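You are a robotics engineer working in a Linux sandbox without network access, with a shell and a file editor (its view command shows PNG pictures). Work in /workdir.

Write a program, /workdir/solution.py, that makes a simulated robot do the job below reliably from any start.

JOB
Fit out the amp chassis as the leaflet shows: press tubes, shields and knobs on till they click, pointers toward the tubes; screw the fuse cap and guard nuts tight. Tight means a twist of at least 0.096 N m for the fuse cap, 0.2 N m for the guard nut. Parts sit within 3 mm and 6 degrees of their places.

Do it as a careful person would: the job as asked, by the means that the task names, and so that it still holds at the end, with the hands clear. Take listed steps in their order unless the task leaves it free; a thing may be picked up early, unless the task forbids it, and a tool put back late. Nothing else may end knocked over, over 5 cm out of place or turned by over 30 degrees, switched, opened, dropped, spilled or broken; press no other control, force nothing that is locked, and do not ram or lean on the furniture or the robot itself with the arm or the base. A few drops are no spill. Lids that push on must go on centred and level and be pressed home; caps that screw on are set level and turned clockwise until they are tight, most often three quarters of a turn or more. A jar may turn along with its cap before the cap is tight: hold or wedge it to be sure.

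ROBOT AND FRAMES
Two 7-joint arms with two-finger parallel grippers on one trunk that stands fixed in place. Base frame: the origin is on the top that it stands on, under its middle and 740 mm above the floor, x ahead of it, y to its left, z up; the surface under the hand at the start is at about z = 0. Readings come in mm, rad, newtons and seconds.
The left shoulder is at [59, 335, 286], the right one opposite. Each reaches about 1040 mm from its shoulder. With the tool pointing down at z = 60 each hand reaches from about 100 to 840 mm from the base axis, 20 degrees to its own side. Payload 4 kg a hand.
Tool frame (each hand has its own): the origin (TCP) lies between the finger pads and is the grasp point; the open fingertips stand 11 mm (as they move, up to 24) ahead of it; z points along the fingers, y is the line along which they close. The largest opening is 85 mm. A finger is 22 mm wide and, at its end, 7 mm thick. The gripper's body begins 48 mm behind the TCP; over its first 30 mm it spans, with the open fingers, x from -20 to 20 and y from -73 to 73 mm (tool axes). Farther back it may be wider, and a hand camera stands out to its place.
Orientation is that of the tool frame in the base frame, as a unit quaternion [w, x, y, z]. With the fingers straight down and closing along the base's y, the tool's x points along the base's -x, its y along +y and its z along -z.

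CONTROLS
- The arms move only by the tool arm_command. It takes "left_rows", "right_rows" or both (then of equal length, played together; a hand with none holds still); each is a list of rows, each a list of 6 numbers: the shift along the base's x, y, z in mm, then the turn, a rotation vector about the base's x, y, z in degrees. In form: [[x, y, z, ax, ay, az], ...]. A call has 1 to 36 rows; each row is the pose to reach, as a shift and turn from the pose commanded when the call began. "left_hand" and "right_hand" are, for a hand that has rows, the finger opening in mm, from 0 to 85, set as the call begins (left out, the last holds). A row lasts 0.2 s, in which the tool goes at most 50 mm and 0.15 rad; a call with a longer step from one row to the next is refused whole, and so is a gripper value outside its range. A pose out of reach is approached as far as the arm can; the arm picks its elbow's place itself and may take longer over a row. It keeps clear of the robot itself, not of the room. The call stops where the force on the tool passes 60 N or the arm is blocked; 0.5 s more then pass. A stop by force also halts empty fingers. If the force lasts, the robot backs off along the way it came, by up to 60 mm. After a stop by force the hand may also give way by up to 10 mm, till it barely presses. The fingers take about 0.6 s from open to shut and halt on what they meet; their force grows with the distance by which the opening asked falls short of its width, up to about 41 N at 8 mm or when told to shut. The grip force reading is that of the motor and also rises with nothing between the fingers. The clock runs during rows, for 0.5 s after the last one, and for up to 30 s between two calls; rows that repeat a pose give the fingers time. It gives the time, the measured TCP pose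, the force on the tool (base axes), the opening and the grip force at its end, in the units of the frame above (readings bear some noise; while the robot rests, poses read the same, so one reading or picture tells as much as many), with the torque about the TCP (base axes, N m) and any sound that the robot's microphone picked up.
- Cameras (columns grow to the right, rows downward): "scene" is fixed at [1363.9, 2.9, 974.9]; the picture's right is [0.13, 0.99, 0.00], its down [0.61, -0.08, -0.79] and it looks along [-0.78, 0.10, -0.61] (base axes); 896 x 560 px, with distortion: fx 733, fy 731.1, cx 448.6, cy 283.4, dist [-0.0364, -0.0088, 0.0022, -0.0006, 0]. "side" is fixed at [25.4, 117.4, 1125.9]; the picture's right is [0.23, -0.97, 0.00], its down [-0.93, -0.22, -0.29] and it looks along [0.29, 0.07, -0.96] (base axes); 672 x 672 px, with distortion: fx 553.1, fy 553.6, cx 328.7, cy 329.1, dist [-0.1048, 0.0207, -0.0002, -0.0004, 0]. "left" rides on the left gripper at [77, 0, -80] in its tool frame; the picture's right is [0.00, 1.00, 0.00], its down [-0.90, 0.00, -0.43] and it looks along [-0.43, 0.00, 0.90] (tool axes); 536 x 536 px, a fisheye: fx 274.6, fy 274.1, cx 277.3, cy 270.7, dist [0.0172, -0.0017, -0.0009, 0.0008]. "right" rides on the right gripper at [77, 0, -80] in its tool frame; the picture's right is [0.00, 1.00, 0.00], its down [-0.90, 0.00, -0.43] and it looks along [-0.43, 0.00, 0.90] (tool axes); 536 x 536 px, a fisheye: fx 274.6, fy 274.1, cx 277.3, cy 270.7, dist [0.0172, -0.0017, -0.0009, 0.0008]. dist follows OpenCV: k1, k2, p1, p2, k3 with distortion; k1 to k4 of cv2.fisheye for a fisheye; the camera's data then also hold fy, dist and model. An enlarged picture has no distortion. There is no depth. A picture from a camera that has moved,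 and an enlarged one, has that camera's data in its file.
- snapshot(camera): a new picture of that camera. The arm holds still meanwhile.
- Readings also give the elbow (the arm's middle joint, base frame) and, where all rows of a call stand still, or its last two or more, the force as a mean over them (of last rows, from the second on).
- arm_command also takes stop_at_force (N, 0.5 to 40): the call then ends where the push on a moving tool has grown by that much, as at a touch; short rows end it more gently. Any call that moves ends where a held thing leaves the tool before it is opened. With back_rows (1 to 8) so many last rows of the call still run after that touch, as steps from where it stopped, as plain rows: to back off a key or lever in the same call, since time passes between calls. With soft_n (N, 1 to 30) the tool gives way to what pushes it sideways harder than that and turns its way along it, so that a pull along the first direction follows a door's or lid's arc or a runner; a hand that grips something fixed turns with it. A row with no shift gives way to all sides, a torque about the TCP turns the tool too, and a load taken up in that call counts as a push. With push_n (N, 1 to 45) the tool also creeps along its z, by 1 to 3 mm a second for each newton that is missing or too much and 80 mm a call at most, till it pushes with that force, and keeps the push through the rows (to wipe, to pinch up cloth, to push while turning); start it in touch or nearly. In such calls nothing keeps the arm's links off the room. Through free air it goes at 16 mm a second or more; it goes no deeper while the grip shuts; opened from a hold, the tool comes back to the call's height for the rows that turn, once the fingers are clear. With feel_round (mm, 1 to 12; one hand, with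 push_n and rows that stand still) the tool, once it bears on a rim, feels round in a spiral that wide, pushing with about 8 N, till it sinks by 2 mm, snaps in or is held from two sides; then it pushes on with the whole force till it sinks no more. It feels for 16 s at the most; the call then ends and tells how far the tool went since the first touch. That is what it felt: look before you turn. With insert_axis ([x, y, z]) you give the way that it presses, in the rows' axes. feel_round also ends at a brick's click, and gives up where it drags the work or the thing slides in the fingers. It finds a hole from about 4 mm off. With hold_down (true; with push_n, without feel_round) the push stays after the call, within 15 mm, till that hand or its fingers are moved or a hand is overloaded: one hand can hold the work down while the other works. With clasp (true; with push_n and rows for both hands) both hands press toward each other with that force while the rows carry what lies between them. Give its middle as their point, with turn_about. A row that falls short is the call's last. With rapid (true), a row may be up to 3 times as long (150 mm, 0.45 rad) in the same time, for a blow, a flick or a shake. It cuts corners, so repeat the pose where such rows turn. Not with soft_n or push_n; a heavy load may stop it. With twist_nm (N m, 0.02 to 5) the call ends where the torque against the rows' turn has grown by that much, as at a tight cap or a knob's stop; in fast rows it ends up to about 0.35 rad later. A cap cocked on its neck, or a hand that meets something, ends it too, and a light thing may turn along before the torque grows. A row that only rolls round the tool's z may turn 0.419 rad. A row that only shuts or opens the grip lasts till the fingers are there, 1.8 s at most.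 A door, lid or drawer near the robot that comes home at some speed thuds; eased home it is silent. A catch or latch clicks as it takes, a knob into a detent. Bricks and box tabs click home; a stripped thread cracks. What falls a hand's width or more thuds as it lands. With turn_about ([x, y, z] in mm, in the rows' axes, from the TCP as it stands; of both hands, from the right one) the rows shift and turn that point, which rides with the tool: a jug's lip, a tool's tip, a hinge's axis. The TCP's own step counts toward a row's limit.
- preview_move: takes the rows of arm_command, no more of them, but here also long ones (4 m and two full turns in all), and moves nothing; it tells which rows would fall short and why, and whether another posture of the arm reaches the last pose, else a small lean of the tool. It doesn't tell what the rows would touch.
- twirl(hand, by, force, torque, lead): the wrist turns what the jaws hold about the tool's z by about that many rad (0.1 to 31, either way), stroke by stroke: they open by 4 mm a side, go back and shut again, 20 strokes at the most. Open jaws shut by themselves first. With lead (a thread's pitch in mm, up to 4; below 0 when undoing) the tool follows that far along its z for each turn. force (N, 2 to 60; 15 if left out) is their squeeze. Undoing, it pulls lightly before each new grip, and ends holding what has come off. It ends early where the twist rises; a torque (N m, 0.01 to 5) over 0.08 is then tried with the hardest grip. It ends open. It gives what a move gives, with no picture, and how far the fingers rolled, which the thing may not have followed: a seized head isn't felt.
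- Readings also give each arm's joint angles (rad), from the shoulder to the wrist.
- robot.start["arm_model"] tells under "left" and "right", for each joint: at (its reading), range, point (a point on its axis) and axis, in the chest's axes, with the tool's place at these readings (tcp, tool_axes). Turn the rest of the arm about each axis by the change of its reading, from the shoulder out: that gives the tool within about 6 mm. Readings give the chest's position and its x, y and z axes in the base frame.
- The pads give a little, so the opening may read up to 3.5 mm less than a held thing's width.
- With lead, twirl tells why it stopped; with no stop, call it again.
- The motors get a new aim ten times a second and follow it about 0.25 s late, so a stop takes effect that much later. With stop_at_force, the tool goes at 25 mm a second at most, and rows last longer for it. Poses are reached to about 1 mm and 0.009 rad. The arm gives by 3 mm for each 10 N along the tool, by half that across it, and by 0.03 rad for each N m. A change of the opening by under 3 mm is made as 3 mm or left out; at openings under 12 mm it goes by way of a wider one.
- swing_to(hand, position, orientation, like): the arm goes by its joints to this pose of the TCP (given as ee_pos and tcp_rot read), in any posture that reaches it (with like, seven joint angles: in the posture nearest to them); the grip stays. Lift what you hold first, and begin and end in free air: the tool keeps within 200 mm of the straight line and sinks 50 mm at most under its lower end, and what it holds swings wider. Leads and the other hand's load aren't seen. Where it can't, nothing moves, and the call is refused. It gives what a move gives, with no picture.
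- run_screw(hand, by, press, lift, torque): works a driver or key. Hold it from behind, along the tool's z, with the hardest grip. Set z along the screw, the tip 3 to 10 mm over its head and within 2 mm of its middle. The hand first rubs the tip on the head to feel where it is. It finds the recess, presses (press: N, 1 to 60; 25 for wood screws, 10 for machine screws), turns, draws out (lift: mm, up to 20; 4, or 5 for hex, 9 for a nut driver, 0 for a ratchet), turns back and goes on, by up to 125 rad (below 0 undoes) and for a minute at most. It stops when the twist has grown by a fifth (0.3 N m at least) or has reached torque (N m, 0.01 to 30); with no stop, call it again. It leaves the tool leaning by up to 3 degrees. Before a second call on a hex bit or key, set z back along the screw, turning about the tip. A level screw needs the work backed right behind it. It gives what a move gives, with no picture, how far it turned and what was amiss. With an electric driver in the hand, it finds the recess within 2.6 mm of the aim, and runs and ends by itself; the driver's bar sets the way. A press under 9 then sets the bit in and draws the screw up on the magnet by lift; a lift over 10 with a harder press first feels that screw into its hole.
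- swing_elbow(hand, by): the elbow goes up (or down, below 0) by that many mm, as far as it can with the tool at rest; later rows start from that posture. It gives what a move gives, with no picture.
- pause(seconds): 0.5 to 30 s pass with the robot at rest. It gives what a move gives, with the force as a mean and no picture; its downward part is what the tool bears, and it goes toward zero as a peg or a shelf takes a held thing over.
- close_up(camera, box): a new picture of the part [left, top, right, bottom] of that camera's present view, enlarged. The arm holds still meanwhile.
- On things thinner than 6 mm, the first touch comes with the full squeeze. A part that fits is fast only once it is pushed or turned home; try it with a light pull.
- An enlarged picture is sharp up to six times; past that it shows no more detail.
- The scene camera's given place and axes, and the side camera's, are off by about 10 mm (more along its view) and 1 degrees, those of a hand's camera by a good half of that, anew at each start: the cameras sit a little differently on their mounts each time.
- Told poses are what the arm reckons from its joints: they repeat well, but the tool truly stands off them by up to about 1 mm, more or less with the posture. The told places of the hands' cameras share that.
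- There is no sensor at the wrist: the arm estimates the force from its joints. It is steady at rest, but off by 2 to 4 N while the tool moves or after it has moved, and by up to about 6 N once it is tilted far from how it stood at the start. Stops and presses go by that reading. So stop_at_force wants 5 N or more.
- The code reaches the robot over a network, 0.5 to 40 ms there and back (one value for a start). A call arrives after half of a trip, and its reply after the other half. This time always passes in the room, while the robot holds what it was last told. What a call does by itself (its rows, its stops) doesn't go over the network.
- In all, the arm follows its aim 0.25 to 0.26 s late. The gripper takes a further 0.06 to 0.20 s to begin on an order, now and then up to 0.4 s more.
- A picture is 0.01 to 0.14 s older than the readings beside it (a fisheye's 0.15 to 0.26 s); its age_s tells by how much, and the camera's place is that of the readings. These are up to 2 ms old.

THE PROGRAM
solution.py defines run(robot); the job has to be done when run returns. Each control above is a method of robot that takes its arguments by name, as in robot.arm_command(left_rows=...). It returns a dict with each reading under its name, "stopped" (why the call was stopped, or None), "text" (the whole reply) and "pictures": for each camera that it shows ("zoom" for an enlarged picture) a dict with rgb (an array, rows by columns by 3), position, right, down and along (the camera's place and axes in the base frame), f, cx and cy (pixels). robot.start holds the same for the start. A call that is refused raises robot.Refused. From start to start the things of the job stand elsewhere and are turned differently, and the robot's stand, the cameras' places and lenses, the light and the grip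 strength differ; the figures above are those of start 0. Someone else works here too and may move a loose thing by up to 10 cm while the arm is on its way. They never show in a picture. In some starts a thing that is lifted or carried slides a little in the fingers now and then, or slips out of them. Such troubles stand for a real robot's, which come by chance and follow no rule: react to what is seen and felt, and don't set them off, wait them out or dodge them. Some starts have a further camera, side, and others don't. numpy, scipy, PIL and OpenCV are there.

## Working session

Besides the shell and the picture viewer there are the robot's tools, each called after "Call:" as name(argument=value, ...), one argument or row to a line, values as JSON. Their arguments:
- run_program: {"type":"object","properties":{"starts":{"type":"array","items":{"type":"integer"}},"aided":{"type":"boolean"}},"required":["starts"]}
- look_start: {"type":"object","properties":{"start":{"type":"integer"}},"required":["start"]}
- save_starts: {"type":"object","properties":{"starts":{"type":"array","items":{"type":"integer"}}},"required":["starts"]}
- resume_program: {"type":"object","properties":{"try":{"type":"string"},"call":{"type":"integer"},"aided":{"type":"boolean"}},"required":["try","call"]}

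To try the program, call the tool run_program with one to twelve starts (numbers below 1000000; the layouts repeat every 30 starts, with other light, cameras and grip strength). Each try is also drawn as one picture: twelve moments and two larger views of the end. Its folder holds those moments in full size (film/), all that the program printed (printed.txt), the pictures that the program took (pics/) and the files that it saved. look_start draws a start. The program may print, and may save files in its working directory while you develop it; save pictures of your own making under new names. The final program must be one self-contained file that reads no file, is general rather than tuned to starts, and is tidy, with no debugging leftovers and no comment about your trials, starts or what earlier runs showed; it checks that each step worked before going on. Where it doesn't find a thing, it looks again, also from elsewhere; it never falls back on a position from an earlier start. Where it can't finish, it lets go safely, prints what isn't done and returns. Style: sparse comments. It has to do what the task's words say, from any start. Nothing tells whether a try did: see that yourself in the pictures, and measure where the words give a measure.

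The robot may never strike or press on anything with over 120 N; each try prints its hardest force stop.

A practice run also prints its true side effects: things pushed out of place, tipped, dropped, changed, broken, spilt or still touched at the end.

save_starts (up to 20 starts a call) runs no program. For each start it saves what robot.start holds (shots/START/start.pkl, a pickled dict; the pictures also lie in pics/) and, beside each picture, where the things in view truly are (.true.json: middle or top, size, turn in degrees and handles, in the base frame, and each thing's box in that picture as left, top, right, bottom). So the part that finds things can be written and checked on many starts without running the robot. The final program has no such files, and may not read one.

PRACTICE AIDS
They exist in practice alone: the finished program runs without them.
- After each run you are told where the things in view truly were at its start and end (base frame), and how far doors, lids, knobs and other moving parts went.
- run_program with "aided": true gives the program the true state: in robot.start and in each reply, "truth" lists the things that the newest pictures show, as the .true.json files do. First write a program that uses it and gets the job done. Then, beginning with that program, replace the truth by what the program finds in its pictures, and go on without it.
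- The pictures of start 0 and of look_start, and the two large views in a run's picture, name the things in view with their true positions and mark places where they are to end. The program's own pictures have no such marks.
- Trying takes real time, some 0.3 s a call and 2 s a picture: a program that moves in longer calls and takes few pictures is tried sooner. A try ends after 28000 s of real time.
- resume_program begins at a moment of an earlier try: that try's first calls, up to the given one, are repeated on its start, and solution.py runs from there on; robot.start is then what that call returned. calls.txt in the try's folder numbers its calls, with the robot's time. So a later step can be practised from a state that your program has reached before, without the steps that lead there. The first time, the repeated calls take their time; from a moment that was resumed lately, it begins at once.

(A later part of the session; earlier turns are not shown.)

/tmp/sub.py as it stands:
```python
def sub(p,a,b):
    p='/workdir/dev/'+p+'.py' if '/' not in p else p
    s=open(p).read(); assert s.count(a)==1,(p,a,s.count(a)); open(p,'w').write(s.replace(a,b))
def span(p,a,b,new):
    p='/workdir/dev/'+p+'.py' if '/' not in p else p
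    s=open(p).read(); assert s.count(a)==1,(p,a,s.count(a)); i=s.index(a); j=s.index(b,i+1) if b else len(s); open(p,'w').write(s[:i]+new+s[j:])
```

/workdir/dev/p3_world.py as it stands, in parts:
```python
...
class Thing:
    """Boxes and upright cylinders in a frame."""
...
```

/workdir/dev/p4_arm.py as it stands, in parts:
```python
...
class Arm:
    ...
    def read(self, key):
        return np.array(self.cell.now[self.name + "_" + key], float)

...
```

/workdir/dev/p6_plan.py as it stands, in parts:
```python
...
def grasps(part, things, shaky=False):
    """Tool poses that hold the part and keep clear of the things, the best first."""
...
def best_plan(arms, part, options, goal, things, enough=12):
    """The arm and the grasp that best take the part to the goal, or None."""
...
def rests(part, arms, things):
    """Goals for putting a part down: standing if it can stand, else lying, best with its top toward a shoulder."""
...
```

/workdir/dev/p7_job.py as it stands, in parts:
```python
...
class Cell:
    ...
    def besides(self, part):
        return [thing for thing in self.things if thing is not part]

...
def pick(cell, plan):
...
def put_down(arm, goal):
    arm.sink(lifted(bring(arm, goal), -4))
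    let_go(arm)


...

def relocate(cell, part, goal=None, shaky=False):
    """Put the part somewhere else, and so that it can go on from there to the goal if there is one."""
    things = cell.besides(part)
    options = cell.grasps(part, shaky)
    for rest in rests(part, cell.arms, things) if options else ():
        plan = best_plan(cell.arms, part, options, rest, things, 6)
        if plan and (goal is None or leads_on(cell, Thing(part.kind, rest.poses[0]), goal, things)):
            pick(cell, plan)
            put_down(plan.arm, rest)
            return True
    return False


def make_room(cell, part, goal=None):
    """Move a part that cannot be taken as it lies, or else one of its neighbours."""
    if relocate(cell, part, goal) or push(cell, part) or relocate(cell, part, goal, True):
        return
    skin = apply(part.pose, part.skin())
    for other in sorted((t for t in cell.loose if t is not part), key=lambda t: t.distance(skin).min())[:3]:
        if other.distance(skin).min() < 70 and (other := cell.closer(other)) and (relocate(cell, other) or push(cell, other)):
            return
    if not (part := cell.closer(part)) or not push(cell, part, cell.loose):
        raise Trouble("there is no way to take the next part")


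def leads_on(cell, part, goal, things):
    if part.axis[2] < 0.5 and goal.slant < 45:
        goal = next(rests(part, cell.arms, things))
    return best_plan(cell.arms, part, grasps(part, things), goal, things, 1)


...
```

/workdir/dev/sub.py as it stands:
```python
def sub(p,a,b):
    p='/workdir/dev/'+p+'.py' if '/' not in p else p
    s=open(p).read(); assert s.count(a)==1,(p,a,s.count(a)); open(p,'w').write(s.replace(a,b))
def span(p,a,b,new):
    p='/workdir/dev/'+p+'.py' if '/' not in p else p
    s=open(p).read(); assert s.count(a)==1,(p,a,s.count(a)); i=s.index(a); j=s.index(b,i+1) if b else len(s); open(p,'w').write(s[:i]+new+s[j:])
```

```bash
cd /workdir; cat > /tmp/ed4.py <<'EOF'
exec(open('/workdir/dev/sub.py').read())
span('p7_job', 'def relocate(', 'def make_room(', '''def relocate(cell, part, goal=None, shaky=False):
    """Put the part somewhere else, best so that it can go on from there to the goal; whether there was a way."""
    things, options, ways = cell.besides(part), cell.grasps(part, shaky), []
    for rest in rests(part, cell.arms, things) if options else ():
        if plan := best_plan(cell.arms, part, options, rest, things, 6):
            ways.append((plan, rest))
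            if goal is None or leads_on(cell, Thing(part.kind, rest.poses[0]), goal, things):
                del ways[:-1]
                break
    if ways:
        plan, rest = ways[0]
        pick(cell, plan)
        put_down(plan.arm, rest)
    return bool(ways)


''')
EOF
python3 /tmp/ed4.py
for r in runs/017_* runs/018_*; do echo $r $(grep -c '== pick' $r/log.txt) $(grep '!! the .* slipped' $r/log.txt | awk '{print $2,$5,$6}' | tr '\n' ';'); done; cat dev/syn.py | head -120; cat dev/pack.py
```

```text
runs/017_start1 20
runs/017_start10 9 819 guard nut;
runs/017_start2 32
runs/017_start3 21
runs/017_start4 29
runs/017_start5 25 1770 knob slipped;
runs/017_start6 21 1286 preamp tube;
runs/017_start7 7
runs/017_start8 32 1522 preamp tube;
runs/017_start9 6
runs/018_start1 25 280 power tube;2511 knob slipped;
runs/018_start7 32 456 guard nut;
runs/018_start9 7
# point-splat renderer for the parts
exec(open('/workdir/dev/relab.py').read().split("if __name__=='__main__':\n    ims")[0])
MAT=dict(cream=(.72,.66,.5,0,60),ink=(.03,.025,.02,0,20),brass=(.9,.52,.1,.85,18),red=(.48,.02,.012,0,50),alu=(.7,.68,.66,.85,14),steel=(.62,.6,.58,.95,70),plate=(.13,.125,.12,.7,50),
  black=(.025,.022,.02,0,50),brown=(.33,.085,.025,0,50),white=(.85,.85,.8,0,10),mica=(.75,.68,.55,0,20),glass=(.35,.35,.35,0,120),dark=(.07,.065,.06,.5,10),key=(.12,.11,.1,.8,60),getter=(.33,.32,.32,.95,40))
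MI={k:i for i,k in enumerate(MAT)}; MT=np.array(list(MAT.values()),'f4')
def model(kind,h):
    out=[]
    def add(P,N,m,ao=1): out.append(np.column_stack([P,np.broadcast_to(N,P.shape),np.broadcast_to(MI[m],len(P)),np.broadcast_to(ao,len(P))]).astype('f4'))
    def lat(prof,m,at=(0,0),ao=1,rib=None,smooth=False):
        prof=np.array(prof,float); ns=unit(np.diff(prof,axis=0))[:,::-1]*(-1,1)
        for i,(a,b) in enumerate(zip(prof,prof[1:])):
            for s in np.linspace(0,1,int(norm(b-a)/h)+2):
                z,r=a+s*(b-a); n=ns[i]
                if smooth: n=unit(n+(1-s)*ns[max(i-1,0)]+s*ns[min(i+1,len(ns)-1)])
                t=np.linspace(0,2*np.pi,int(2*np.pi*r/h*(1.5 if rib else 1))+3)+np.random.rand(); rr=r+0*t; tn=t
                if rib and r>rib[2]: u=np.cos(rib[0]*t); rr=r+rib[1]*(np.clip(u*1.5,-1,1)-1)/2; tn=t+np.sin(rib[0]*t)*.8*(abs(u)<.8)
                add(np.column_stack([at[0]+rr*np.cos(t),at[1]+rr*np.sin(t),z+0*t]),np.column_stack([n[1]*np.cos(tn),n[1]*np.sin(tn),n[0]+0*t]),m,ao*(1 if not rib or r<=rib[2] else .85+.15*np.cos(rib[0]*t)))
    def cyl(z0,z1,r,m,at=(0,0)): lat([(z0,0),(z0,r),(z1,r),(z1,0)],m,at)
    def prism(poly,z0,z1,m):
        poly=np.array(poly,float); g=np.stack(np.meshgrid(*[np.arange(a,b+h,h) for a,b in zip(poly.min(0),poly.max(0))]),-1).reshape(-1,2)
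        for a,b in zip(poly,np.roll(poly,-1,0)):
            n=unit(b-a)[::-1]*(1,-1); g=g[(g-a)@n<=0]; e=np.linspace(a,b,int(norm(b-a)/h)+2); zs=np.linspace(z0,z1,int((z1-z0)/h)+2)
            add(np.column_stack([np.repeat(e,len(zs),0),np.tile(zs,len(e))]),(*n,0),m)
        for z,s in((z0,-1),(z1,1)): add(np.column_stack([g,np.full(len(g),z)]),(0,0,s),m)
    rect=lambda a,b:[(-a,-b),(a,-b),(a,b),(-a,b)]
    oct8=lambda a,b:[(-a+2,-b),(a-2,-b),(a,-b+2),(a,b-2),(a-2,b),(-a+2,b),(-a,b-2),(-a,-b+2)]
    def octal(m,text):
        cyl(0,13,3.9,'key'); [cyl(2,13,1.2,'steel',p[:2]) for p in ring(8.74,8)]; lat([(13,0),(13,15.5),(14,16.3),(37,16.3),(37,0)],m)
        im=np.zeros((40,520),'u1'); cv2.putText(im,text,(5,34),0,1.25,255,5); v,u=np.nonzero(im); t=u*.19/16.4; add(np.column_stack([16.6*np.cos(t),16.6*np.sin(t),28.5-v*.17]),np.column_stack([np.cos(t),np.sin(t),0*t]),'white')
    if kind=='knob':
        lat([(0,3.2),(0,11.5),(3,11.4),(9.5,10),(9.5,0)],'cream'); lat([(9,0),(9,3.2),(0,3.2)],'cream',ao=.3)
        prism([(-13,-5.3),(0,-5.6),(19,-1.2),(19,1.2),(0,5.6),(-13,5.3)],9,21,'cream'); prism(np.array(rect(7.5,.6))+(10.5,0),21,21.3,'ink')
    if kind=='guard nut':
        lat([(0,3),(0,7.5),(4,7.5)],'brass'); lat([(4,7.5),(4,12.5),(13,12.5),(13,3)],'brass',rib=(28,.5,12)); lat([(13,3),(0,3)],'brass',ao=.4)
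    if kind=='fuse cap':
        lat([(0,7),(0,11.6),(5,11.6)],'red'); lat([(5,11.6),(5,12.2),(22,12.2),(22,11.6)],'red',rib=(18,.55,11.7)); lat([(22,11.6),(23,11),(23,0)],'red'); lat([(18,0),(18,7),(0,7)],'red',ao=.2)
    if kind=='fuse': cyl(0,6,3.2,'steel'); cyl(26,32,3.2,'steel'); cyl(6,26,.35,'steel'); lat([(6,2.9),(26,2.9)],'glass')
    if kind=='shield':
        lat([(0,14.3),(0,15.3),(11,15.3),(12.5,16),(13.5,16),(15,15.3),(58.5,15.3),(62.5,13.8),(62.5,7.4),(61.5,7.4)],'alu'); lat([(61.5,7.4),(61.5,13),(58,14.3),(0,14.3)],'alu',ao=.15)
    if kind=='power tube':
        octal('black','POWER'); lat([(37,14.7),(80,14.7),(86,13),(91,8.5),(94,0)],'glass',smooth=True); lat([(77,0),(77,13.5),(86,11),(91,0)],'getter')
        cyl(45,45.7,13,'mica'); cyl(75,75.7,13.3,'mica'); prism(oct8(8.5,6),47,74,'plate'); cyl(37,45,2.5,'steel'); [cyl(37,77,.5,'steel',(x,0)) for x in(-9.5,9.5)]
    if kind=='rectifier':
        octal('brown','RECTIFIER'); lat([(37,14.5),(45,15),(58,18),(66.5,18.8),(76.5,17),(84.5,12.3),(93.5,12),(99.5,8),(103,0)],'glass',smooth=True); lat([(89,0),(89,11.2),(97,9),(101,0)],'getter')
        cyl(46,46.7,13,'mica'); cyl(76,76.7,13,'mica'); prism(oct8(11,8),47.5,75,'plate'); cyl(37,46,2.5,'steel'); [cyl(37,78,.5,'steel',(x,0)) for x in(-11,11)]
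    if kind=='preamp tube':
        [cyl(0,16,.55,'steel',p[:2]) for p in ring(5.95,10)[:9]]; lat([(6.5,0),(6.5,8),(8.5,10.5),(46.5,10.5),(51.5,8),(55,1.6),(58,1.2),(59,0)],'glass',smooth=True); lat([(42,0),(42,9.7),(47,9.4),(51,7),(53.5,0)],'getter')
        cyl(16,16.6,9.3,'mica'); cyl(39,39.6,9.3,'mica'); prism(oct8(7,5.2),17.5,38,'plate'); [cyl(8,42,.4,'steel',(x,0)) for x in(-7.5,7.5)]
    A=np.vstack(out); return A[A[:,6]!=MI['glass']],A[A[:,6]==MI['glass']]
def light(rng,up):
    n=rng.integers(1,4); L=unit(up*rng.uniform(.5,2.2,(n,1))+rng.normal(size=(n,3))*.7)
    return dict(L=L,I=rng.uniform(.1,1,n)*rng.choice([.25,.7,1.1])/n**.7,amb=rng.uniform(.12,.4),up=up,warm=vec(1,.86,.68)**rng.uniform(.3,1.5),ground=vec(.5,.33,.17)*rng.uniform(.3,1.3),env=rng.normal(size=(4,3))*1.5,ph=rng.uniform(0,6,4),glass=rng.uniform(.1,.3),jit=np.exp(rng.normal(size=(len(MT),5))*(.06,.07,.1,.0,.3)+rng.normal(size=(len(MT),1))*.13*vec(1,1,1,0,0)))
def shade(A,N,Vd,E):
    M=(MT*E['jit'])[A[:,6].astype(int)]; alb,met,sh=M[:,:3],M[:,3:4],M[:,4]; nv=(N*Vd).sum(1,keepdims=True); R=2*nv*N-Vd
    env=lambda D,k:(lambda s:(s+(1-s)*E['ground'])*E['amb'])(expit(k*(D@E['up']))[:,None])
    dif=env(N,2.5); spec=env(R,5)*np.exp(.25*np.sin(R@E['env'].T+E['ph']).sum(1))[:,None]
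    for l,i in zip(E['L'],E['I']):
        nl=np.maximum(N@l,0); dif=dif+(i*nl)[:,None]; spec=spec+(i*nl*np.maximum((N*unit(Vd+l)).sum(1),0)**(2*sh)*(sh+4)/6)[:,None]
    return (alb*(1-met)*dif+(alb*met+(1-met)*(.04+.3*(1-np.clip(nv,0,1))**5))*spec)*A[:,7:8]*E['warm']
def render(mod,T,f,c,size,E):
    """T: part in the camera frame; linear premultiplied colour and alpha"""
    H,W=size; col=np.zeros((H*W,3),'f4'); al=np.zeros(H*W,'f4'); zb=np.full(H*W,1e9,'f4'); R=T[:3,:3].astype('f4'); eye=(-T[:3,3]@T[:3,:3]).astype('f4')
    for glass,A in enumerate(mod):
        if not len(A): continue
        A=A[np.einsum('ij,ij->i',A[:,3:6],eye-A[:,:3])>-.15*T[2,3]]; X=A[:,:3]@R.T+T[:3,3].astype('f4'); uv=np.round(X[:,:2]/X[:,2:]*f+c).astype(int); k=uv[:,1].clip(0,H-1)*W+uv[:,0].clip(0,W-1)
        o=np.argsort(-X[:,2]); idx=np.full(H*W,-1); idx[k[o]]=o; px=np.nonzero(idx>=0)[0]; i=idx[px]; keep=X[i,2]<zb[px]; px,i=px[keep],i[keep]; N=A[i,3:6]@R.T; Vd=-unit(X[i]); s=shade(A[i],N,Vd,E)
        if glass: a=E['glass']*(1+1.2*(1-abs((N*Vd).sum(1)))**2); col[px]=col[px]*(1-a[:,None])+s*a[:,None]; al[px]+=a*(1-al[px])
        else: col[px]=s; al[px]=1; zb[px]=X[i,2]
    col=col.reshape(H,W,3); al=al.reshape(H,W); z=np.where(zb<1e8,zb,T[2,3]+12).reshape(H,W).astype('f4')
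    col*=np.exp(-np.clip(z-cv2.GaussianBlur(z,(0,0),2.5*f/T[2,3]),0,4)*.13)[...,None]
    return np.dstack([col,al])
PX={k:.2 if LEN[k]<40 else .4 for k in LEN if k!='guard'}
@functools.cache
def mod(k): return model(k,PX[k]*.58)
def sprite(k,rng):
    u=rng.random(); tl=0 if u<.3 else rng.uniform(0,65) if u<.55 else rng.normal(90,8) if u<.85 else rng.uniform(65,180)
    if LEN[k]>40 and u<.3: tl=rng.uniform(0,95)
    d=rng.uniform(110,400); off=turn(np.r_[rng.normal(size=2)*.22,0]); view=turn(np.r_[rng.normal(size=2)*.33,0]); up=view@vec(0,0,-1)
    R=off@view@np.diag([1.,-1,-1])@turn(UP,rng.uniform(0,360))@turn((0,1,0),tl)@turn(UP,rng.uniform(0,360)); mid=vec(0,0,LEN[k]/2); T=frame(off@vec(0,0,d)-R@mid,R); f=T[2,3]*0+apply(T,mid)[2]/PX[k]
    f*=1-.35*LEN[k]/d; pr=lambda P:(lambda X:X[:,:2]/X[:,2:]*f)(apply(T,P)); b=pr(np.vstack([P for _,P in PIECES[k]]+[UP*LEN[k]])); c=8-b.min(0); W,H=(np.ptp(b,axis=0)/2).astype(int)*2+18
    im=cv2.resize(render(mod(k),T,f,c,(H,W),light(rng,off@up)),(W//2,H//2),interpolation=cv2.INTER_AREA); im[...,3]**=1.15
    polys=[(l,cv2.approxPolyDP(cv2.convexHull(((pr(P)+c+.5)/2-.5).astype('f4')),.06,True)[:,0]) for l,P in PIECES[k]+[('core',mid+BALL*5)]]
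    enc=np.dstack([np.sqrt(np.clip(im[...,:3]/2,0,1)),im[...,3]])
    return dict(kind=k,png=cv2.imencode('.png',np.round(enc*255).astype('u1'))[1],polys=[p for p in polys if len(p[1])>2],mm=2*apply(T,mid)[2]/f,mid=(pr(mid[None])[0]+c)/2)
BALL=np.vstack([ring(np.cos(a),12,np.sin(a)) for a in np.radians([-60,-30,0,30,60])]+[UP,-UP])
if __name__=='__main__':
  if sys.argv[1]=='cmp':
    SC=pickle.load(open('/workdir/dev/scenes.pkl','rb')); rng=np.random.default_rng(1); ims=[]
    first=lambda kind,lo,hi,k=0:[(n,j) for n,d in enumerate(RUNS) for j,t in enumerate(SC[d]) if t['kind']==kind and lo<=t['tilt']<=hi and not t.get('est')][k]
    for n,j,i in [(4,20,0),(4,20,2),(17,12,1),(21,19,0),(2,19,0),(*first('fuse',0,5,3),0),(*first('shield',0,5),0),(*first('shield',88,92,2),0),(*first('preamp tube',88,92,8),0),(*first('preamp tube',88,92,12),0),(*first('power tube',88,95,2),0),(*first('rectifier',85,95,2),0)]:
        t=SC[RUNS[n]][j]; k=t['kind']; v=good(views(RUNS[n],load=False),t,6)[i]; h=LEN[k]/2+(12 if k in('knob','guard nut') else 6); real=tile(v,[],t['c'],h,240)
        T=inv(v.pose)@t['pose']; X=apply(inv(v.pose),t['c']); m=int(2*h/PX[k]); f=m/2/h*X[2]; im=cv2.resize(render(mod(k),T,f,m/2-X[:2]/X[2]*f,(m,m),light(rng,UP@v.pose[:3,:3])),(240,240),interpolation=cv2.INTER_AREA)
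        syn=(255*np.clip(im[...,:3]+(1-im[...,3:])*(.25,.14,.06),0,1)**(.7/2.2)).astype('u1')[...,::-1]
        cv2.drawContours(real,cv2.findContours((im[...,3]>.06).astype('u1'),cv2.RETR_LIST,cv2.CHAIN_APPROX_NONE)[0],-1,(0,255,0),1); ims+=[real,syn]
    cv2.imwrite('/workdir/view/a.png',grid(ims,6))
  else:
    rng=np.random.default_rng(int(sys.argv[1])); N={'knob':2200,'guard nut':900,'fuse cap':700,'fuse':400,'shield':500,'preamp tube':600,'power tube':450,'rectifier':400}
    pickle.dump([sprite(k,rng) for k,n in N.items() for _ in range(n)],open(f'/workdir/sprites{sys.argv[1]}.pkl','wb'))
# packs pictures + outlines for training
exec(open('/workdir/dev/mos.py').read().split("if __name__=='__main__':\n    n=")[0])
BALL=np.vstack([ring(np.cos(a),12,np.sin(a)) for a in np.radians([-60,-30,0,30,60])]+[UP,-UP]); LI={l:i for i,l in enumerate(LAYERS)}
PARTCH=[LI[l] for l in('power','rectifier','preamp','shield','nut','cap','fuse','knob','foot','top','core')]
WEIGHT={'power tube':1.2,'rectifier':2,'preamp tube':1.3,'shield':1,'guard nut':1.5,'fuse cap':2.5,'fuse':2,'knob':1.5,'guard':1}
def hull(v,W):
    W=W[(W-v.pose[:3,3])@v.pose[:3,2]>20]
    if len(W)<3: return None
    h=cv2.convexHull(v.project(W).astype('f4'))
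    if h[:,0].max(0).min()<-20 or h[:,0].min(0).max()>556: return None
    h=cv2.approxPolyDP(h,.12,True)[:,0]
    return h if len(h)>2 else None
def item(v,things,knobs_known=True):
    hm=hand_mask(v); eye=v.pose[:3,3]; polys=[]; ign=[]; spots=[]
    block=[Thing(t['kind'],t['pose']) for t in things if t['kind'] in('chassis','leaflet') and t['pose'] is not None]+[Thing('trunk',np.eye(4))]+[Thing('c',frame((59,y,0)),[post(0,330,46)]) for y in(-335,335)]
    def seen(P,held=False):
        uv=v.project(P); ok=v.inside(uv,0)&((P-eye)@v.pose[:3,2]>20)
        if not held: ok&=pixels(hm,uv)>0
        R=P[:,None]+unit(eye-P)[:,None]*np.minimum(np.linspace(8,330,50)[:,None],norm(eye-P)[:,None,None])
        for b in block: ok&=b.distance(R,1).min(1)>0
        return ok
    def spot(P,w,small=0):
        z=(P-eye)@v.pose[:3,2]; spots.append((*v.project(P),z/v.f,w,small))
    for t in things:
        k=t['kind']
        if 'span' in t and not t['span'][0]<=v.i<t['span'][1]: continue
        if t['pose'] is None:
            h=hull(v,t['c']+BALL*(t.get('r') or np.hypot(LEN[k]/2,RAD[k])+6))
            if h is not None: ign.append((PARTCH+([LI['guard'],LI['flange']] if k=='guard' else []),h))
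            continue
        part=k in LEN and k!='guard'; vis=1; held=t.get('held',False)
        if part:
            mid=apply(t['pose'],(0,0,LEN[k]/2)); vis=seen(apply(t['pose'],lathe(*[(z,RAD[k]*.6) for z in np.linspace(.1,.9,4)*LEN[k]])[::6]),held).mean()*t.get('vis',1)
            if vis>.3: spot(mid,WEIGHT[k]*t.get('w',1),LEN[k]<40)
            h=hull(v,mid+BALL*5)
            if h is not None and t.get('vis',1): (polys if vis>.12 else ign).append((LI['core'],h))
            if held:
                h=hull(v,apply(t['pose'],lathe((-8,RAD[k]+10),(LEN[k]+8,RAD[k]+10))))
                if h is not None: ign.append((-1,h))
        if not t.get('vis',1): continue
        for l,P in PIECES[k]:
            W=apply(t['pose'],P); h=hull(v,W)
            if h is None: continue
            (polys if vis>.12 else ign).append((LI[l],h))
            if held and k=='guard': ign.append((-1,h))
            if not part:
                for p in W[np.random.choice(len(W),2)]:
                    if seen((p+UP*12)[None],held)[0]: spot(p,{'socket':.1,'guard':.7,'flange':.5,'block':.3}.get(l,.15)*t.get('w',1),l=='socket')
    if not knobs_known:
        CH=things[0]['pose']; c=CH[:3,3]; h=hull(v,plate(-260,300,-560,-200,15)+c)
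        if h is not None: ign.append((-2,h))
    for _ in range(3): spots.append((*np.random.uniform((30,30),(500,400)),(eye[2]-20)/v.f,.25,1))
    rgb=v.rgb
    return dict(jpg=cv2.imencode('.jpg',rgb,[cv2.IMWRITE_JPEG_QUALITY,96,cv2.IMWRITE_JPEG_SAMPLING_FACTOR,cv2.IMWRITE_JPEG_SAMPLING_FACTOR_444])[1],hand=hm.sum(0).astype('i2'),polys=polys,ign=ign,spots=np.array(spots),path=v.path)
if __name__=='__main__':
    SC=pickle.load(open('/workdir/dev/scenes.pkl','rb')); out=[]
    VP=pickle.load(open('/workdir/dev/vposes.pkl','rb')) if os.path.exists('/workdir/dev/vposes.pkl') else {}
    for d in RUNS:
        for v in views(d):
            if d in VP: v.pose=VP[d][v.i]
            for t in SC[d]:
                if t.get('est'): t['pose']=None; t['r']=27
            out.append(item(v,SC[d],len({tuple(t['c']) for t in SC[d] if t['kind']=='knob'})>=3))
    pickle.dump(out,open('/workdir/data_a.pkl','wb')); print(len(out))
```

```bash
cd /workdir; cat dev/train.py dev/rp.py
```

```text
# usage: train.py out steps lr init|- procs quant data...
import sys; sys.path.insert(0,'/workdir/dev')
from nn import *
import pickle,time,multiprocessing as mp
cv2.setNumThreads(1)
WD=float(os.environ.get('WD',.03)); S=160; G=S//4; NC=19; TAU=2.
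LAYERS='power foot rectifier preamp shield top nut cap fuse knob guard flange deck socket felt block bin leaflet core'.split(); LI={l:i for i,l in enumerate(LAYERS)}
CW=np.array([2,2,2,2.5,2,2,2.5,2.5,3,2.5,1.4,1.4,.5,2,.6,.8,.4,.5,2],'f4'); KN=[9,1,5,18]; FINE=np.array([l in 'foot top nut cap fuse knob socket core'.split() for l in LAYERS])*.8+.2
SPR=[s for f in sorted(glob.glob('/workdir/sprites*.pkl')) for s in pickle.load(open(f,'rb'))]; SMALL=[s for s in SPR if s['kind'] in('knob','guard nut','fuse cap','fuse')]; LARGE=[s for s in SPR if s['kind'] not in('knob','guard nut','fuse cap','fuse')]; PS=float(os.environ.get('PS',.65))
cx=np.arange(G)*4+1.5; CELL=np.stack([*np.meshgrid(cx,cx),np.ones((G,G))],0).reshape(3,-1).astype('f4')
NOISE=np.random.default_rng(0).normal(size=(S+200,S+200,3)).astype('f4')
def sdf(h,A):
    p=h@A[:,:2].T+A[:,2]
    if (p.max(0)<-16).any() or (p.min(0)>S+16).any(): return None
    e=np.roll(p,-1,0)-p; n=e[:,::-1]*(1,-1)/(np.hypot(*e.T)[:,None]+1e-9); d=(n*p).sum(1); s=np.sign((d-n@p.mean(0)).sum())
    return ((s*np.column_stack([n,-d])).astype('f4')@CELL).max(0)
def crop(it,img,rng,aug=True):
    sp=it['spots']; u,v,mm,_,small=sp[rng.choice(len(sp),p=sp[:,3]/sp[:,3].sum())]
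    if rng.random()<.17: u,v=rng.uniform(40,496,2); mm=sp[-1,2]; small=1
    fine=small and mm<.8 and rng.random()<.55; s=(.47 if fine else .85)*np.exp(np.clip(rng.normal()*.16,-.4,.4)); z=np.clip(mm/s,.2,1.75); s=mm/z
    a=rng.uniform(0,2*np.pi); R=z*np.array([[np.cos(a),-np.sin(a)],[np.sin(a),np.cos(a)]])*[1,rng.choice([1,1,-1])]
    A=np.column_stack([R,S/2+rng.uniform(-38,38,2)-R@(u,v)])
    if z<.7:
        k=min(z*1.25,1); n=int(round(536*k)); k=n/536; img=cv2.resize(img,(n,n),interpolation=cv2.INTER_AREA); B=np.column_stack([R/k,A[:,2]+R@np.full(2,.5/k-.5)])
    else: B=A
    x=cv2.warpAffine(img,B,(S,S),flags=cv2.INTER_LINEAR,borderMode=cv2.BORDER_REPLICATE).astype('f4')/255
    sd=np.full((NC,G*G),99,'f4'); ok=np.ones((NC,G*G),'f4')
    for c,h in it['polys']:
        d=sdf(h,A)
        if d is not None: np.minimum(sd[c],d,out=sd[c])
    uv=cv2.invertAffineTransform(A)@CELL; ins=((uv>-1)&(uv<536)).all(0); free=uv[1]<it['hand'][np.clip(uv[0],0,535).astype(int)]; hold=np.zeros(G*G,bool)
    for _ in range(rng.integers(1,4) if aug and rng.random()<PS else 0):
        pool=SMALL if fine or rng.random()<.45 else LARGE; o=pool[rng.integers(len(pool))]; k=o['mm']/s*np.exp(rng.normal()*.05); a=rng.uniform(0,2*np.pi); Q=k*np.array([[np.cos(a),-np.sin(a)],[np.sin(a),np.cos(a)]])*[1,rng.choice([1,1,-1])]
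        near=np.minimum(sd[:10].min(0),sd[10]+10); room=rng.uniform(.5,1.1)*(15 if pool is SMALL else 30)/s
        cells=np.nonzero((near>room)&free&ins&(abs(CELL[:2]-S/2).max(0)<S/2-12))[0]
        if not len(cells): continue
        Q=np.column_stack([Q,CELL[:2,rng.choice(cells)]+rng.uniform(-2,2,2)-Q@o['mid']]); im=cv2.imdecode(o['png'],-1).astype('f4')/255; im[...,:3]*=2*im[...,:3]
        im=cv2.warpAffine(cv2.GaussianBlur(im,(0,0),rng.uniform(.3,.75)/k),Q,(S,S)); g=np.float32(rng.uniform(1.45,2.2)); al=im[...,3]
        sh=cv2.GaussianBlur(cv2.warpAffine(al,np.float32([[1,0,rng.normal()*2.5/s],[0,1,rng.normal()*2.5/s]]),(S,S)),(0,0),rng.uniform(1.2,3.5)/s)*np.float32(rng.uniform(0,.85))
        if rng.random()<.3: sh=np.maximum(sh,cv2.GaussianBlur(cv2.warpAffine(al,np.float32([[1,0,rng.normal()*10/s],[0,1,rng.normal()*10/s]]),(S,S)),(0,0),1)*np.float32(rng.uniform(.1,.5)))
        x=cv2.pow(cv2.pow(x,float(g))*((1-al)*(1-sh))[...,None]+im[...,:3]*np.float32(np.exp(rng.normal()*.3-.05)),float(1/g))
        for l,h in o['polys']:
            d=sdf(h,Q)
            if d is not None: np.minimum(sd[LI[l]],d,out=sd[LI[l]])
    if aug:
        if rng.random()<.3: x=cv2.GaussianBlur(x,(0,0),rng.uniform(.4,1.1))
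        elif rng.random()<.15: x=x+(x-cv2.GaussianBlur(x,(0,0),1.))*rng.uniform(.3,1)
        sat=np.exp(rng.normal()*.14); M=(np.eye(3)*sat+(1-sat)/3+rng.normal(size=(3,3))*.015)*np.exp(rng.normal()*.28+rng.normal(size=(3,1))*.07)
        x=cv2.transform(x,M.astype('f4'))
        if rng.random()<.3: x*=cv2.resize(np.exp(rng.normal(size=(4,4))*.25).astype('f4'),(S,S),interpolation=cv2.INTER_CUBIC)[...,None]
        if rng.random()<.5: i,j=rng.integers(200,size=2); x+=NOISE[i:i+S,j:j+S]*np.float32(rng.uniform(0,.02))
        if rng.random()<.12:
            q=cv2.boxPoints(((*rng.uniform(20,S-20,2),),(rng.uniform(10,32),rng.uniform(40,200)),rng.uniform(0,180))); cv2.fillConvexPoly(x,q.astype('i4'),(rng.uniform(.02,.14)*vec3).tolist())
    x=cv2.pow(np.clip(x,0,1),.5*np.exp(rng.normal()*.1*aug))*np.float32(4)-np.float32(2)
    for c,h in it['ign']:
        d=sdf(h,A)
        if d is None: continue
        if c==-1: hold|=d<0
        elif c==-2: ok[KN]*=(d>0)|(sd[:10].min(0)<8)
        else: ok[c]*=d>5
    ok*=ins; ok*=free|(sd>10)|(hold&(np.arange(NC)[:,None]<(12 if it.get('held') else 0))|hold&(np.arange(NC)[:,None]==18))
    w=ok*(.2+np.exp(-(np.minimum(abs(sd),30)/7)**2))*(CW*FINE if fine else CW).astype('f4')[:,None]
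    if not ins.all(): x*=cv2.resize(cv2.dilate(ins.reshape(G,G).astype('u1'),None),(S,S),interpolation=cv2.INTER_NEAREST)[...,None]
    return x,(1/(1+np.exp(np.clip(sd/TAU,-20,20)))).T.reshape(G,G,NC),w.T.reshape(G,G,NC)
vec3=np.array([1,.9,.8])
_W={}
def pick(D,rng):
    if id(D) not in _W: _W[id(D)]=np.cumsum([it['spots'][:,3].sum()**.8 for it in D])
    w=_W[id(D)]; return np.searchsorted(w,rng.random()*w[-1])
def batch(D,rng,n,aug=True):
    out=[]
    for _ in range(n//2):
        Dk=D[rng.integers(len(D))]; it=Dk[pick(Dk,rng)]; img=cv2.imdecode(it['jpg'],1); out+=[crop(it,img,rng,aug) for _ in range(2)]
    return [np.ascontiguousarray(np.array(a,'f4')) for a in zip(*out)]
def ns(g):
    t=g.shape[0]>g.shape[1]; X=(g.T if t else g)/(np.linalg.norm(g)+1e-12)
    for _ in range(5): A=X@X.T; X=3.4445*X+(-4.775*A+2.0315*A@A)@X
    return X.T if t else X
def quant(w,q):
    step=np.float32(w.std()/q*(.25 if w.size<3000 else 1)); return np.clip(np.round(w/step),-127,127),step
def loss(y,t,w):
    p=1/(1+np.exp(-np.clip(y,-25,25))); e=np.float32(1e-6); return p,(w*(t*np.log((t+e)/(p+e))+(1-t)*np.log((1-t+e)/(1-p+e)))).sum((0,1,2))/len(y)
def rot(g,Q): return (Q[0].T@(Q[1].T@(g@Q[2])).reshape(len(g),-1)).reshape(g.shape)
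def worker(k,P,D,steps,lr,out,q):
    rng=np.random.default_rng(int(time.time())+k*7919); m=[0*p for p in P]; v=[0*p for p in P]; acc=0; na=0; t0=time.time(); gm=None; ST={}; B1=.95
    for it in range(steps):
        Q=[p if not q or p.ndim==1 else np.multiply(*quant(p,q)) for p in P]; gs=None
        for _ in range(2):
            x,t,w=batch(D,rng,4); tape=[]; y=forward(Q,x,tape)
            if it%10==0: p,l=loss(y,t,w); acc=acc+l; na+=1
            else: p=1/(1+np.exp(-np.clip(y,-25,25)))
            g=backward(Q,tape,(p-t)*w); gs=g if gs is None else [a+b for a,b in zip(gs,g)]
        gn=np.sqrt(sum(float((g*g).sum()) for g in gs)); gm=gn if gm is None else .98*gm+.02*min(gn,2*gm); c=np.float32(min(1,1.3*gm/gn)/gm)
        f=np.float32(lr*min(1,(it+1)/100,(1-it/steps)/.6+.005))
        b2=np.float32(.995)
        for i,p in enumerate(P):
            g=sym(i,gs[i])*c
            if p.ndim==1:
                m[i]=B1*m[i]+(1-B1)*g; v[i]=b2*v[i]+(1-b2)*g*g; p-=2*f*m[i]/(np.sqrt(v[i]/(1-b2**(it+1)))+1e-9); continue
            n=p.shape[1]; cols=np.array([j for j in range(n) if j<8 or n<20 or j%4==0]); g=np.ascontiguousarray(g[:,cols]).reshape(PLAN[i//2][1]**2,-1,len(cols)); o=ST.setdefault(i,dict(C=[0,0,0],m=0*g,v=0*g))
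            if 'Q' in o:
                r=rot(g,o['Q']); o['m']=np.float32(B1)*o['m']+np.float32(1-B1)*r; o['v']=b2*o['v']+(1-b2)*r*r
                u=rot(o['m']/(np.sqrt(o['v']/(1-b2**it))+np.float32(1e-5*np.sqrt(o['v'].max())+1e-12)),[q.T for q in o['Q']]).reshape(-1,len(cols))
                if 't' not in o: o['t']=TIES[i].reshape(p.shape)[:,cols].ravel(); o['n']=np.bincount(o['t'])
                u=(np.bincount(o['t'],u.ravel())/o['n']).astype('f4')[TIES[i]].reshape(p.shape)
                p-=f*(u*np.float32(3 if i==len(P)-2 else min(1,(250/len(p))**.5))+np.float32(WD)*p)
            for a in range(3): M=np.moveaxis(g,a,0).reshape(g.shape[a],-1); o['C'][a]=b2*o['C'][a]+M@M.T
            if 'Q' not in o or (it<60 and it%5==0) or (it+i)%30==0:
                Q2=[np.ascontiguousarray(np.linalg.eigh(M.astype('f8'))[1],'f4') for M in o['C']]
                if 'Q' in o: T=[a.T@b for a,b in zip(o['Q'],Q2)]; o['m']=rot(o['m'],T); o['v']=rot(o['v'],[t*t for t in T])
                o['Q']=Q2
        if k==0 and (it%500==499 or it==steps-1):
            print(it,round(time.time()-t0),round(acc.sum()/na,1),(acc/na).round(1).tolist().__repr__() if 0 else ' '.join(f'{a:.1f}' for a in acc/na),flush=True); acc=0; na=0; pickle.dump([p.copy() for p in P],open(out,'wb'))
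if __name__=='__main__':
    out,steps,lr,ini,procs,q=sys.argv[1:7]; cache={f:pickle.load(open(f,'rb')) for f in set(sys.argv[7:])}; D=[cache[f] for f in sys.argv[7:]]
    P0=init() if ini=='-' else pickle.load(open(ini,'rb')); P=[]
    for p in P0: a=np.frombuffer(mp.RawArray('f',p.size),'f4').reshape(p.shape); a[:]=p; P.append(a)
    ps=[mp.get_context('fork').Process(target=worker,args=(k,P,D,int(steps),float(lr),out,float(q))) for k in range(int(procs))]
    [p.start() for p in ps]; [p.join() for p in ps]; pickle.dump([p.copy() for p in P],open(out,'wb'))
# offline replay of dev runs: R=Run('015_start1'); R.view(i)
import os,sys,glob,pickle; os.environ['OPENBLAS_NUM_THREADS']='1'; sys.path.insert(0,'/workdir/dev')
for _p in ('p1_core','p2_cam','p3_world','p5_sight','p4_arm','p6_plan','p7_job'): exec(compile(open(f'/workdir/dev/{_p}.py').read(),_p,'exec'))
np.set_printoptions(precision=1,suppress=True,linewidth=170)
def use(net):
    global weights
    P=pickle.load(open('/workdir/'+net,'rb')); W=[(P[2*i].reshape(k*k,-1,n).astype('f4'),P[2*i+1].astype('f4')) for i,(_,k,n) in enumerate(NETWORK)]
    weights=lambda:W
use(os.environ.get('NET','net2.pkl'))
class Run:
    def __init__(s,name):
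        s.dir=sorted(glob.glob(f'/workdir/runs/{name}'))[0]; s.__dict__.update(pickle.load(open(s.dir+'/shots.pkl','rb')))
        s.things={k:Thing(k,T) for k,T in s.fixed.items() if k!='unseen'}
    def rgb(s,i): return cv2.imread(f'{s.dir}/im/{i}.jpg')[...,::-1]
    def view(s,i):
        z=s.shots[i]; tool=shifted(z['tool'],s.shift[z['hand']]); m=s.mount[z['hand']]
        return View(s.rgb(i),z['f'],z['c']+.5,tool,m,apply(inv(tool@m),z['target'])[2],z['w'])
    def tagged(s,*tags): return [i for i,z in enumerate(s.shots) if z['tag'] in tags]
    def draw(s,i,things=(),col=(0,255,0),im=None,k=1):
        z=s.shots[i]; C=shifted(z['tool'],s.shift[z['hand']])@s.mount[z['hand']]
        if im is None: im=cv2.resize(s.rgb(i)[...,::-1],None,fx=k,fy=k,interpolation=cv2.INTER_CUBIC if k>=1 else cv2.INTER_AREA); cv2.putText(im,f"{i} {z['tag']}",(3,14),0,.5,(0,255,255),1)
        for t in things:
            for _,P in PIECES.get(t.kind,[]):
                X=apply(inv(C)@t.pose,P); X=X[X[:,2]>20]
                if len(X)>2: cv2.polylines(im,[cv2.convexHull(np.int32(((X[:,:2]/X[:,2:]*z['f']+z['c']+.5)*k-.5).clip(-9e3,9e3)*16))],True,col,1,cv2.LINE_AA,4)
        return im
def grid(ims,n=4,path='/workdir/view/a.png'):
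    ims=list(ims); ims+=[ims[0]*0]*(-len(ims)%n); cv2.imwrite(path,np.vstack([np.hstack(ims[i:i+n]) for i in range(0,len(ims),n)]))
```

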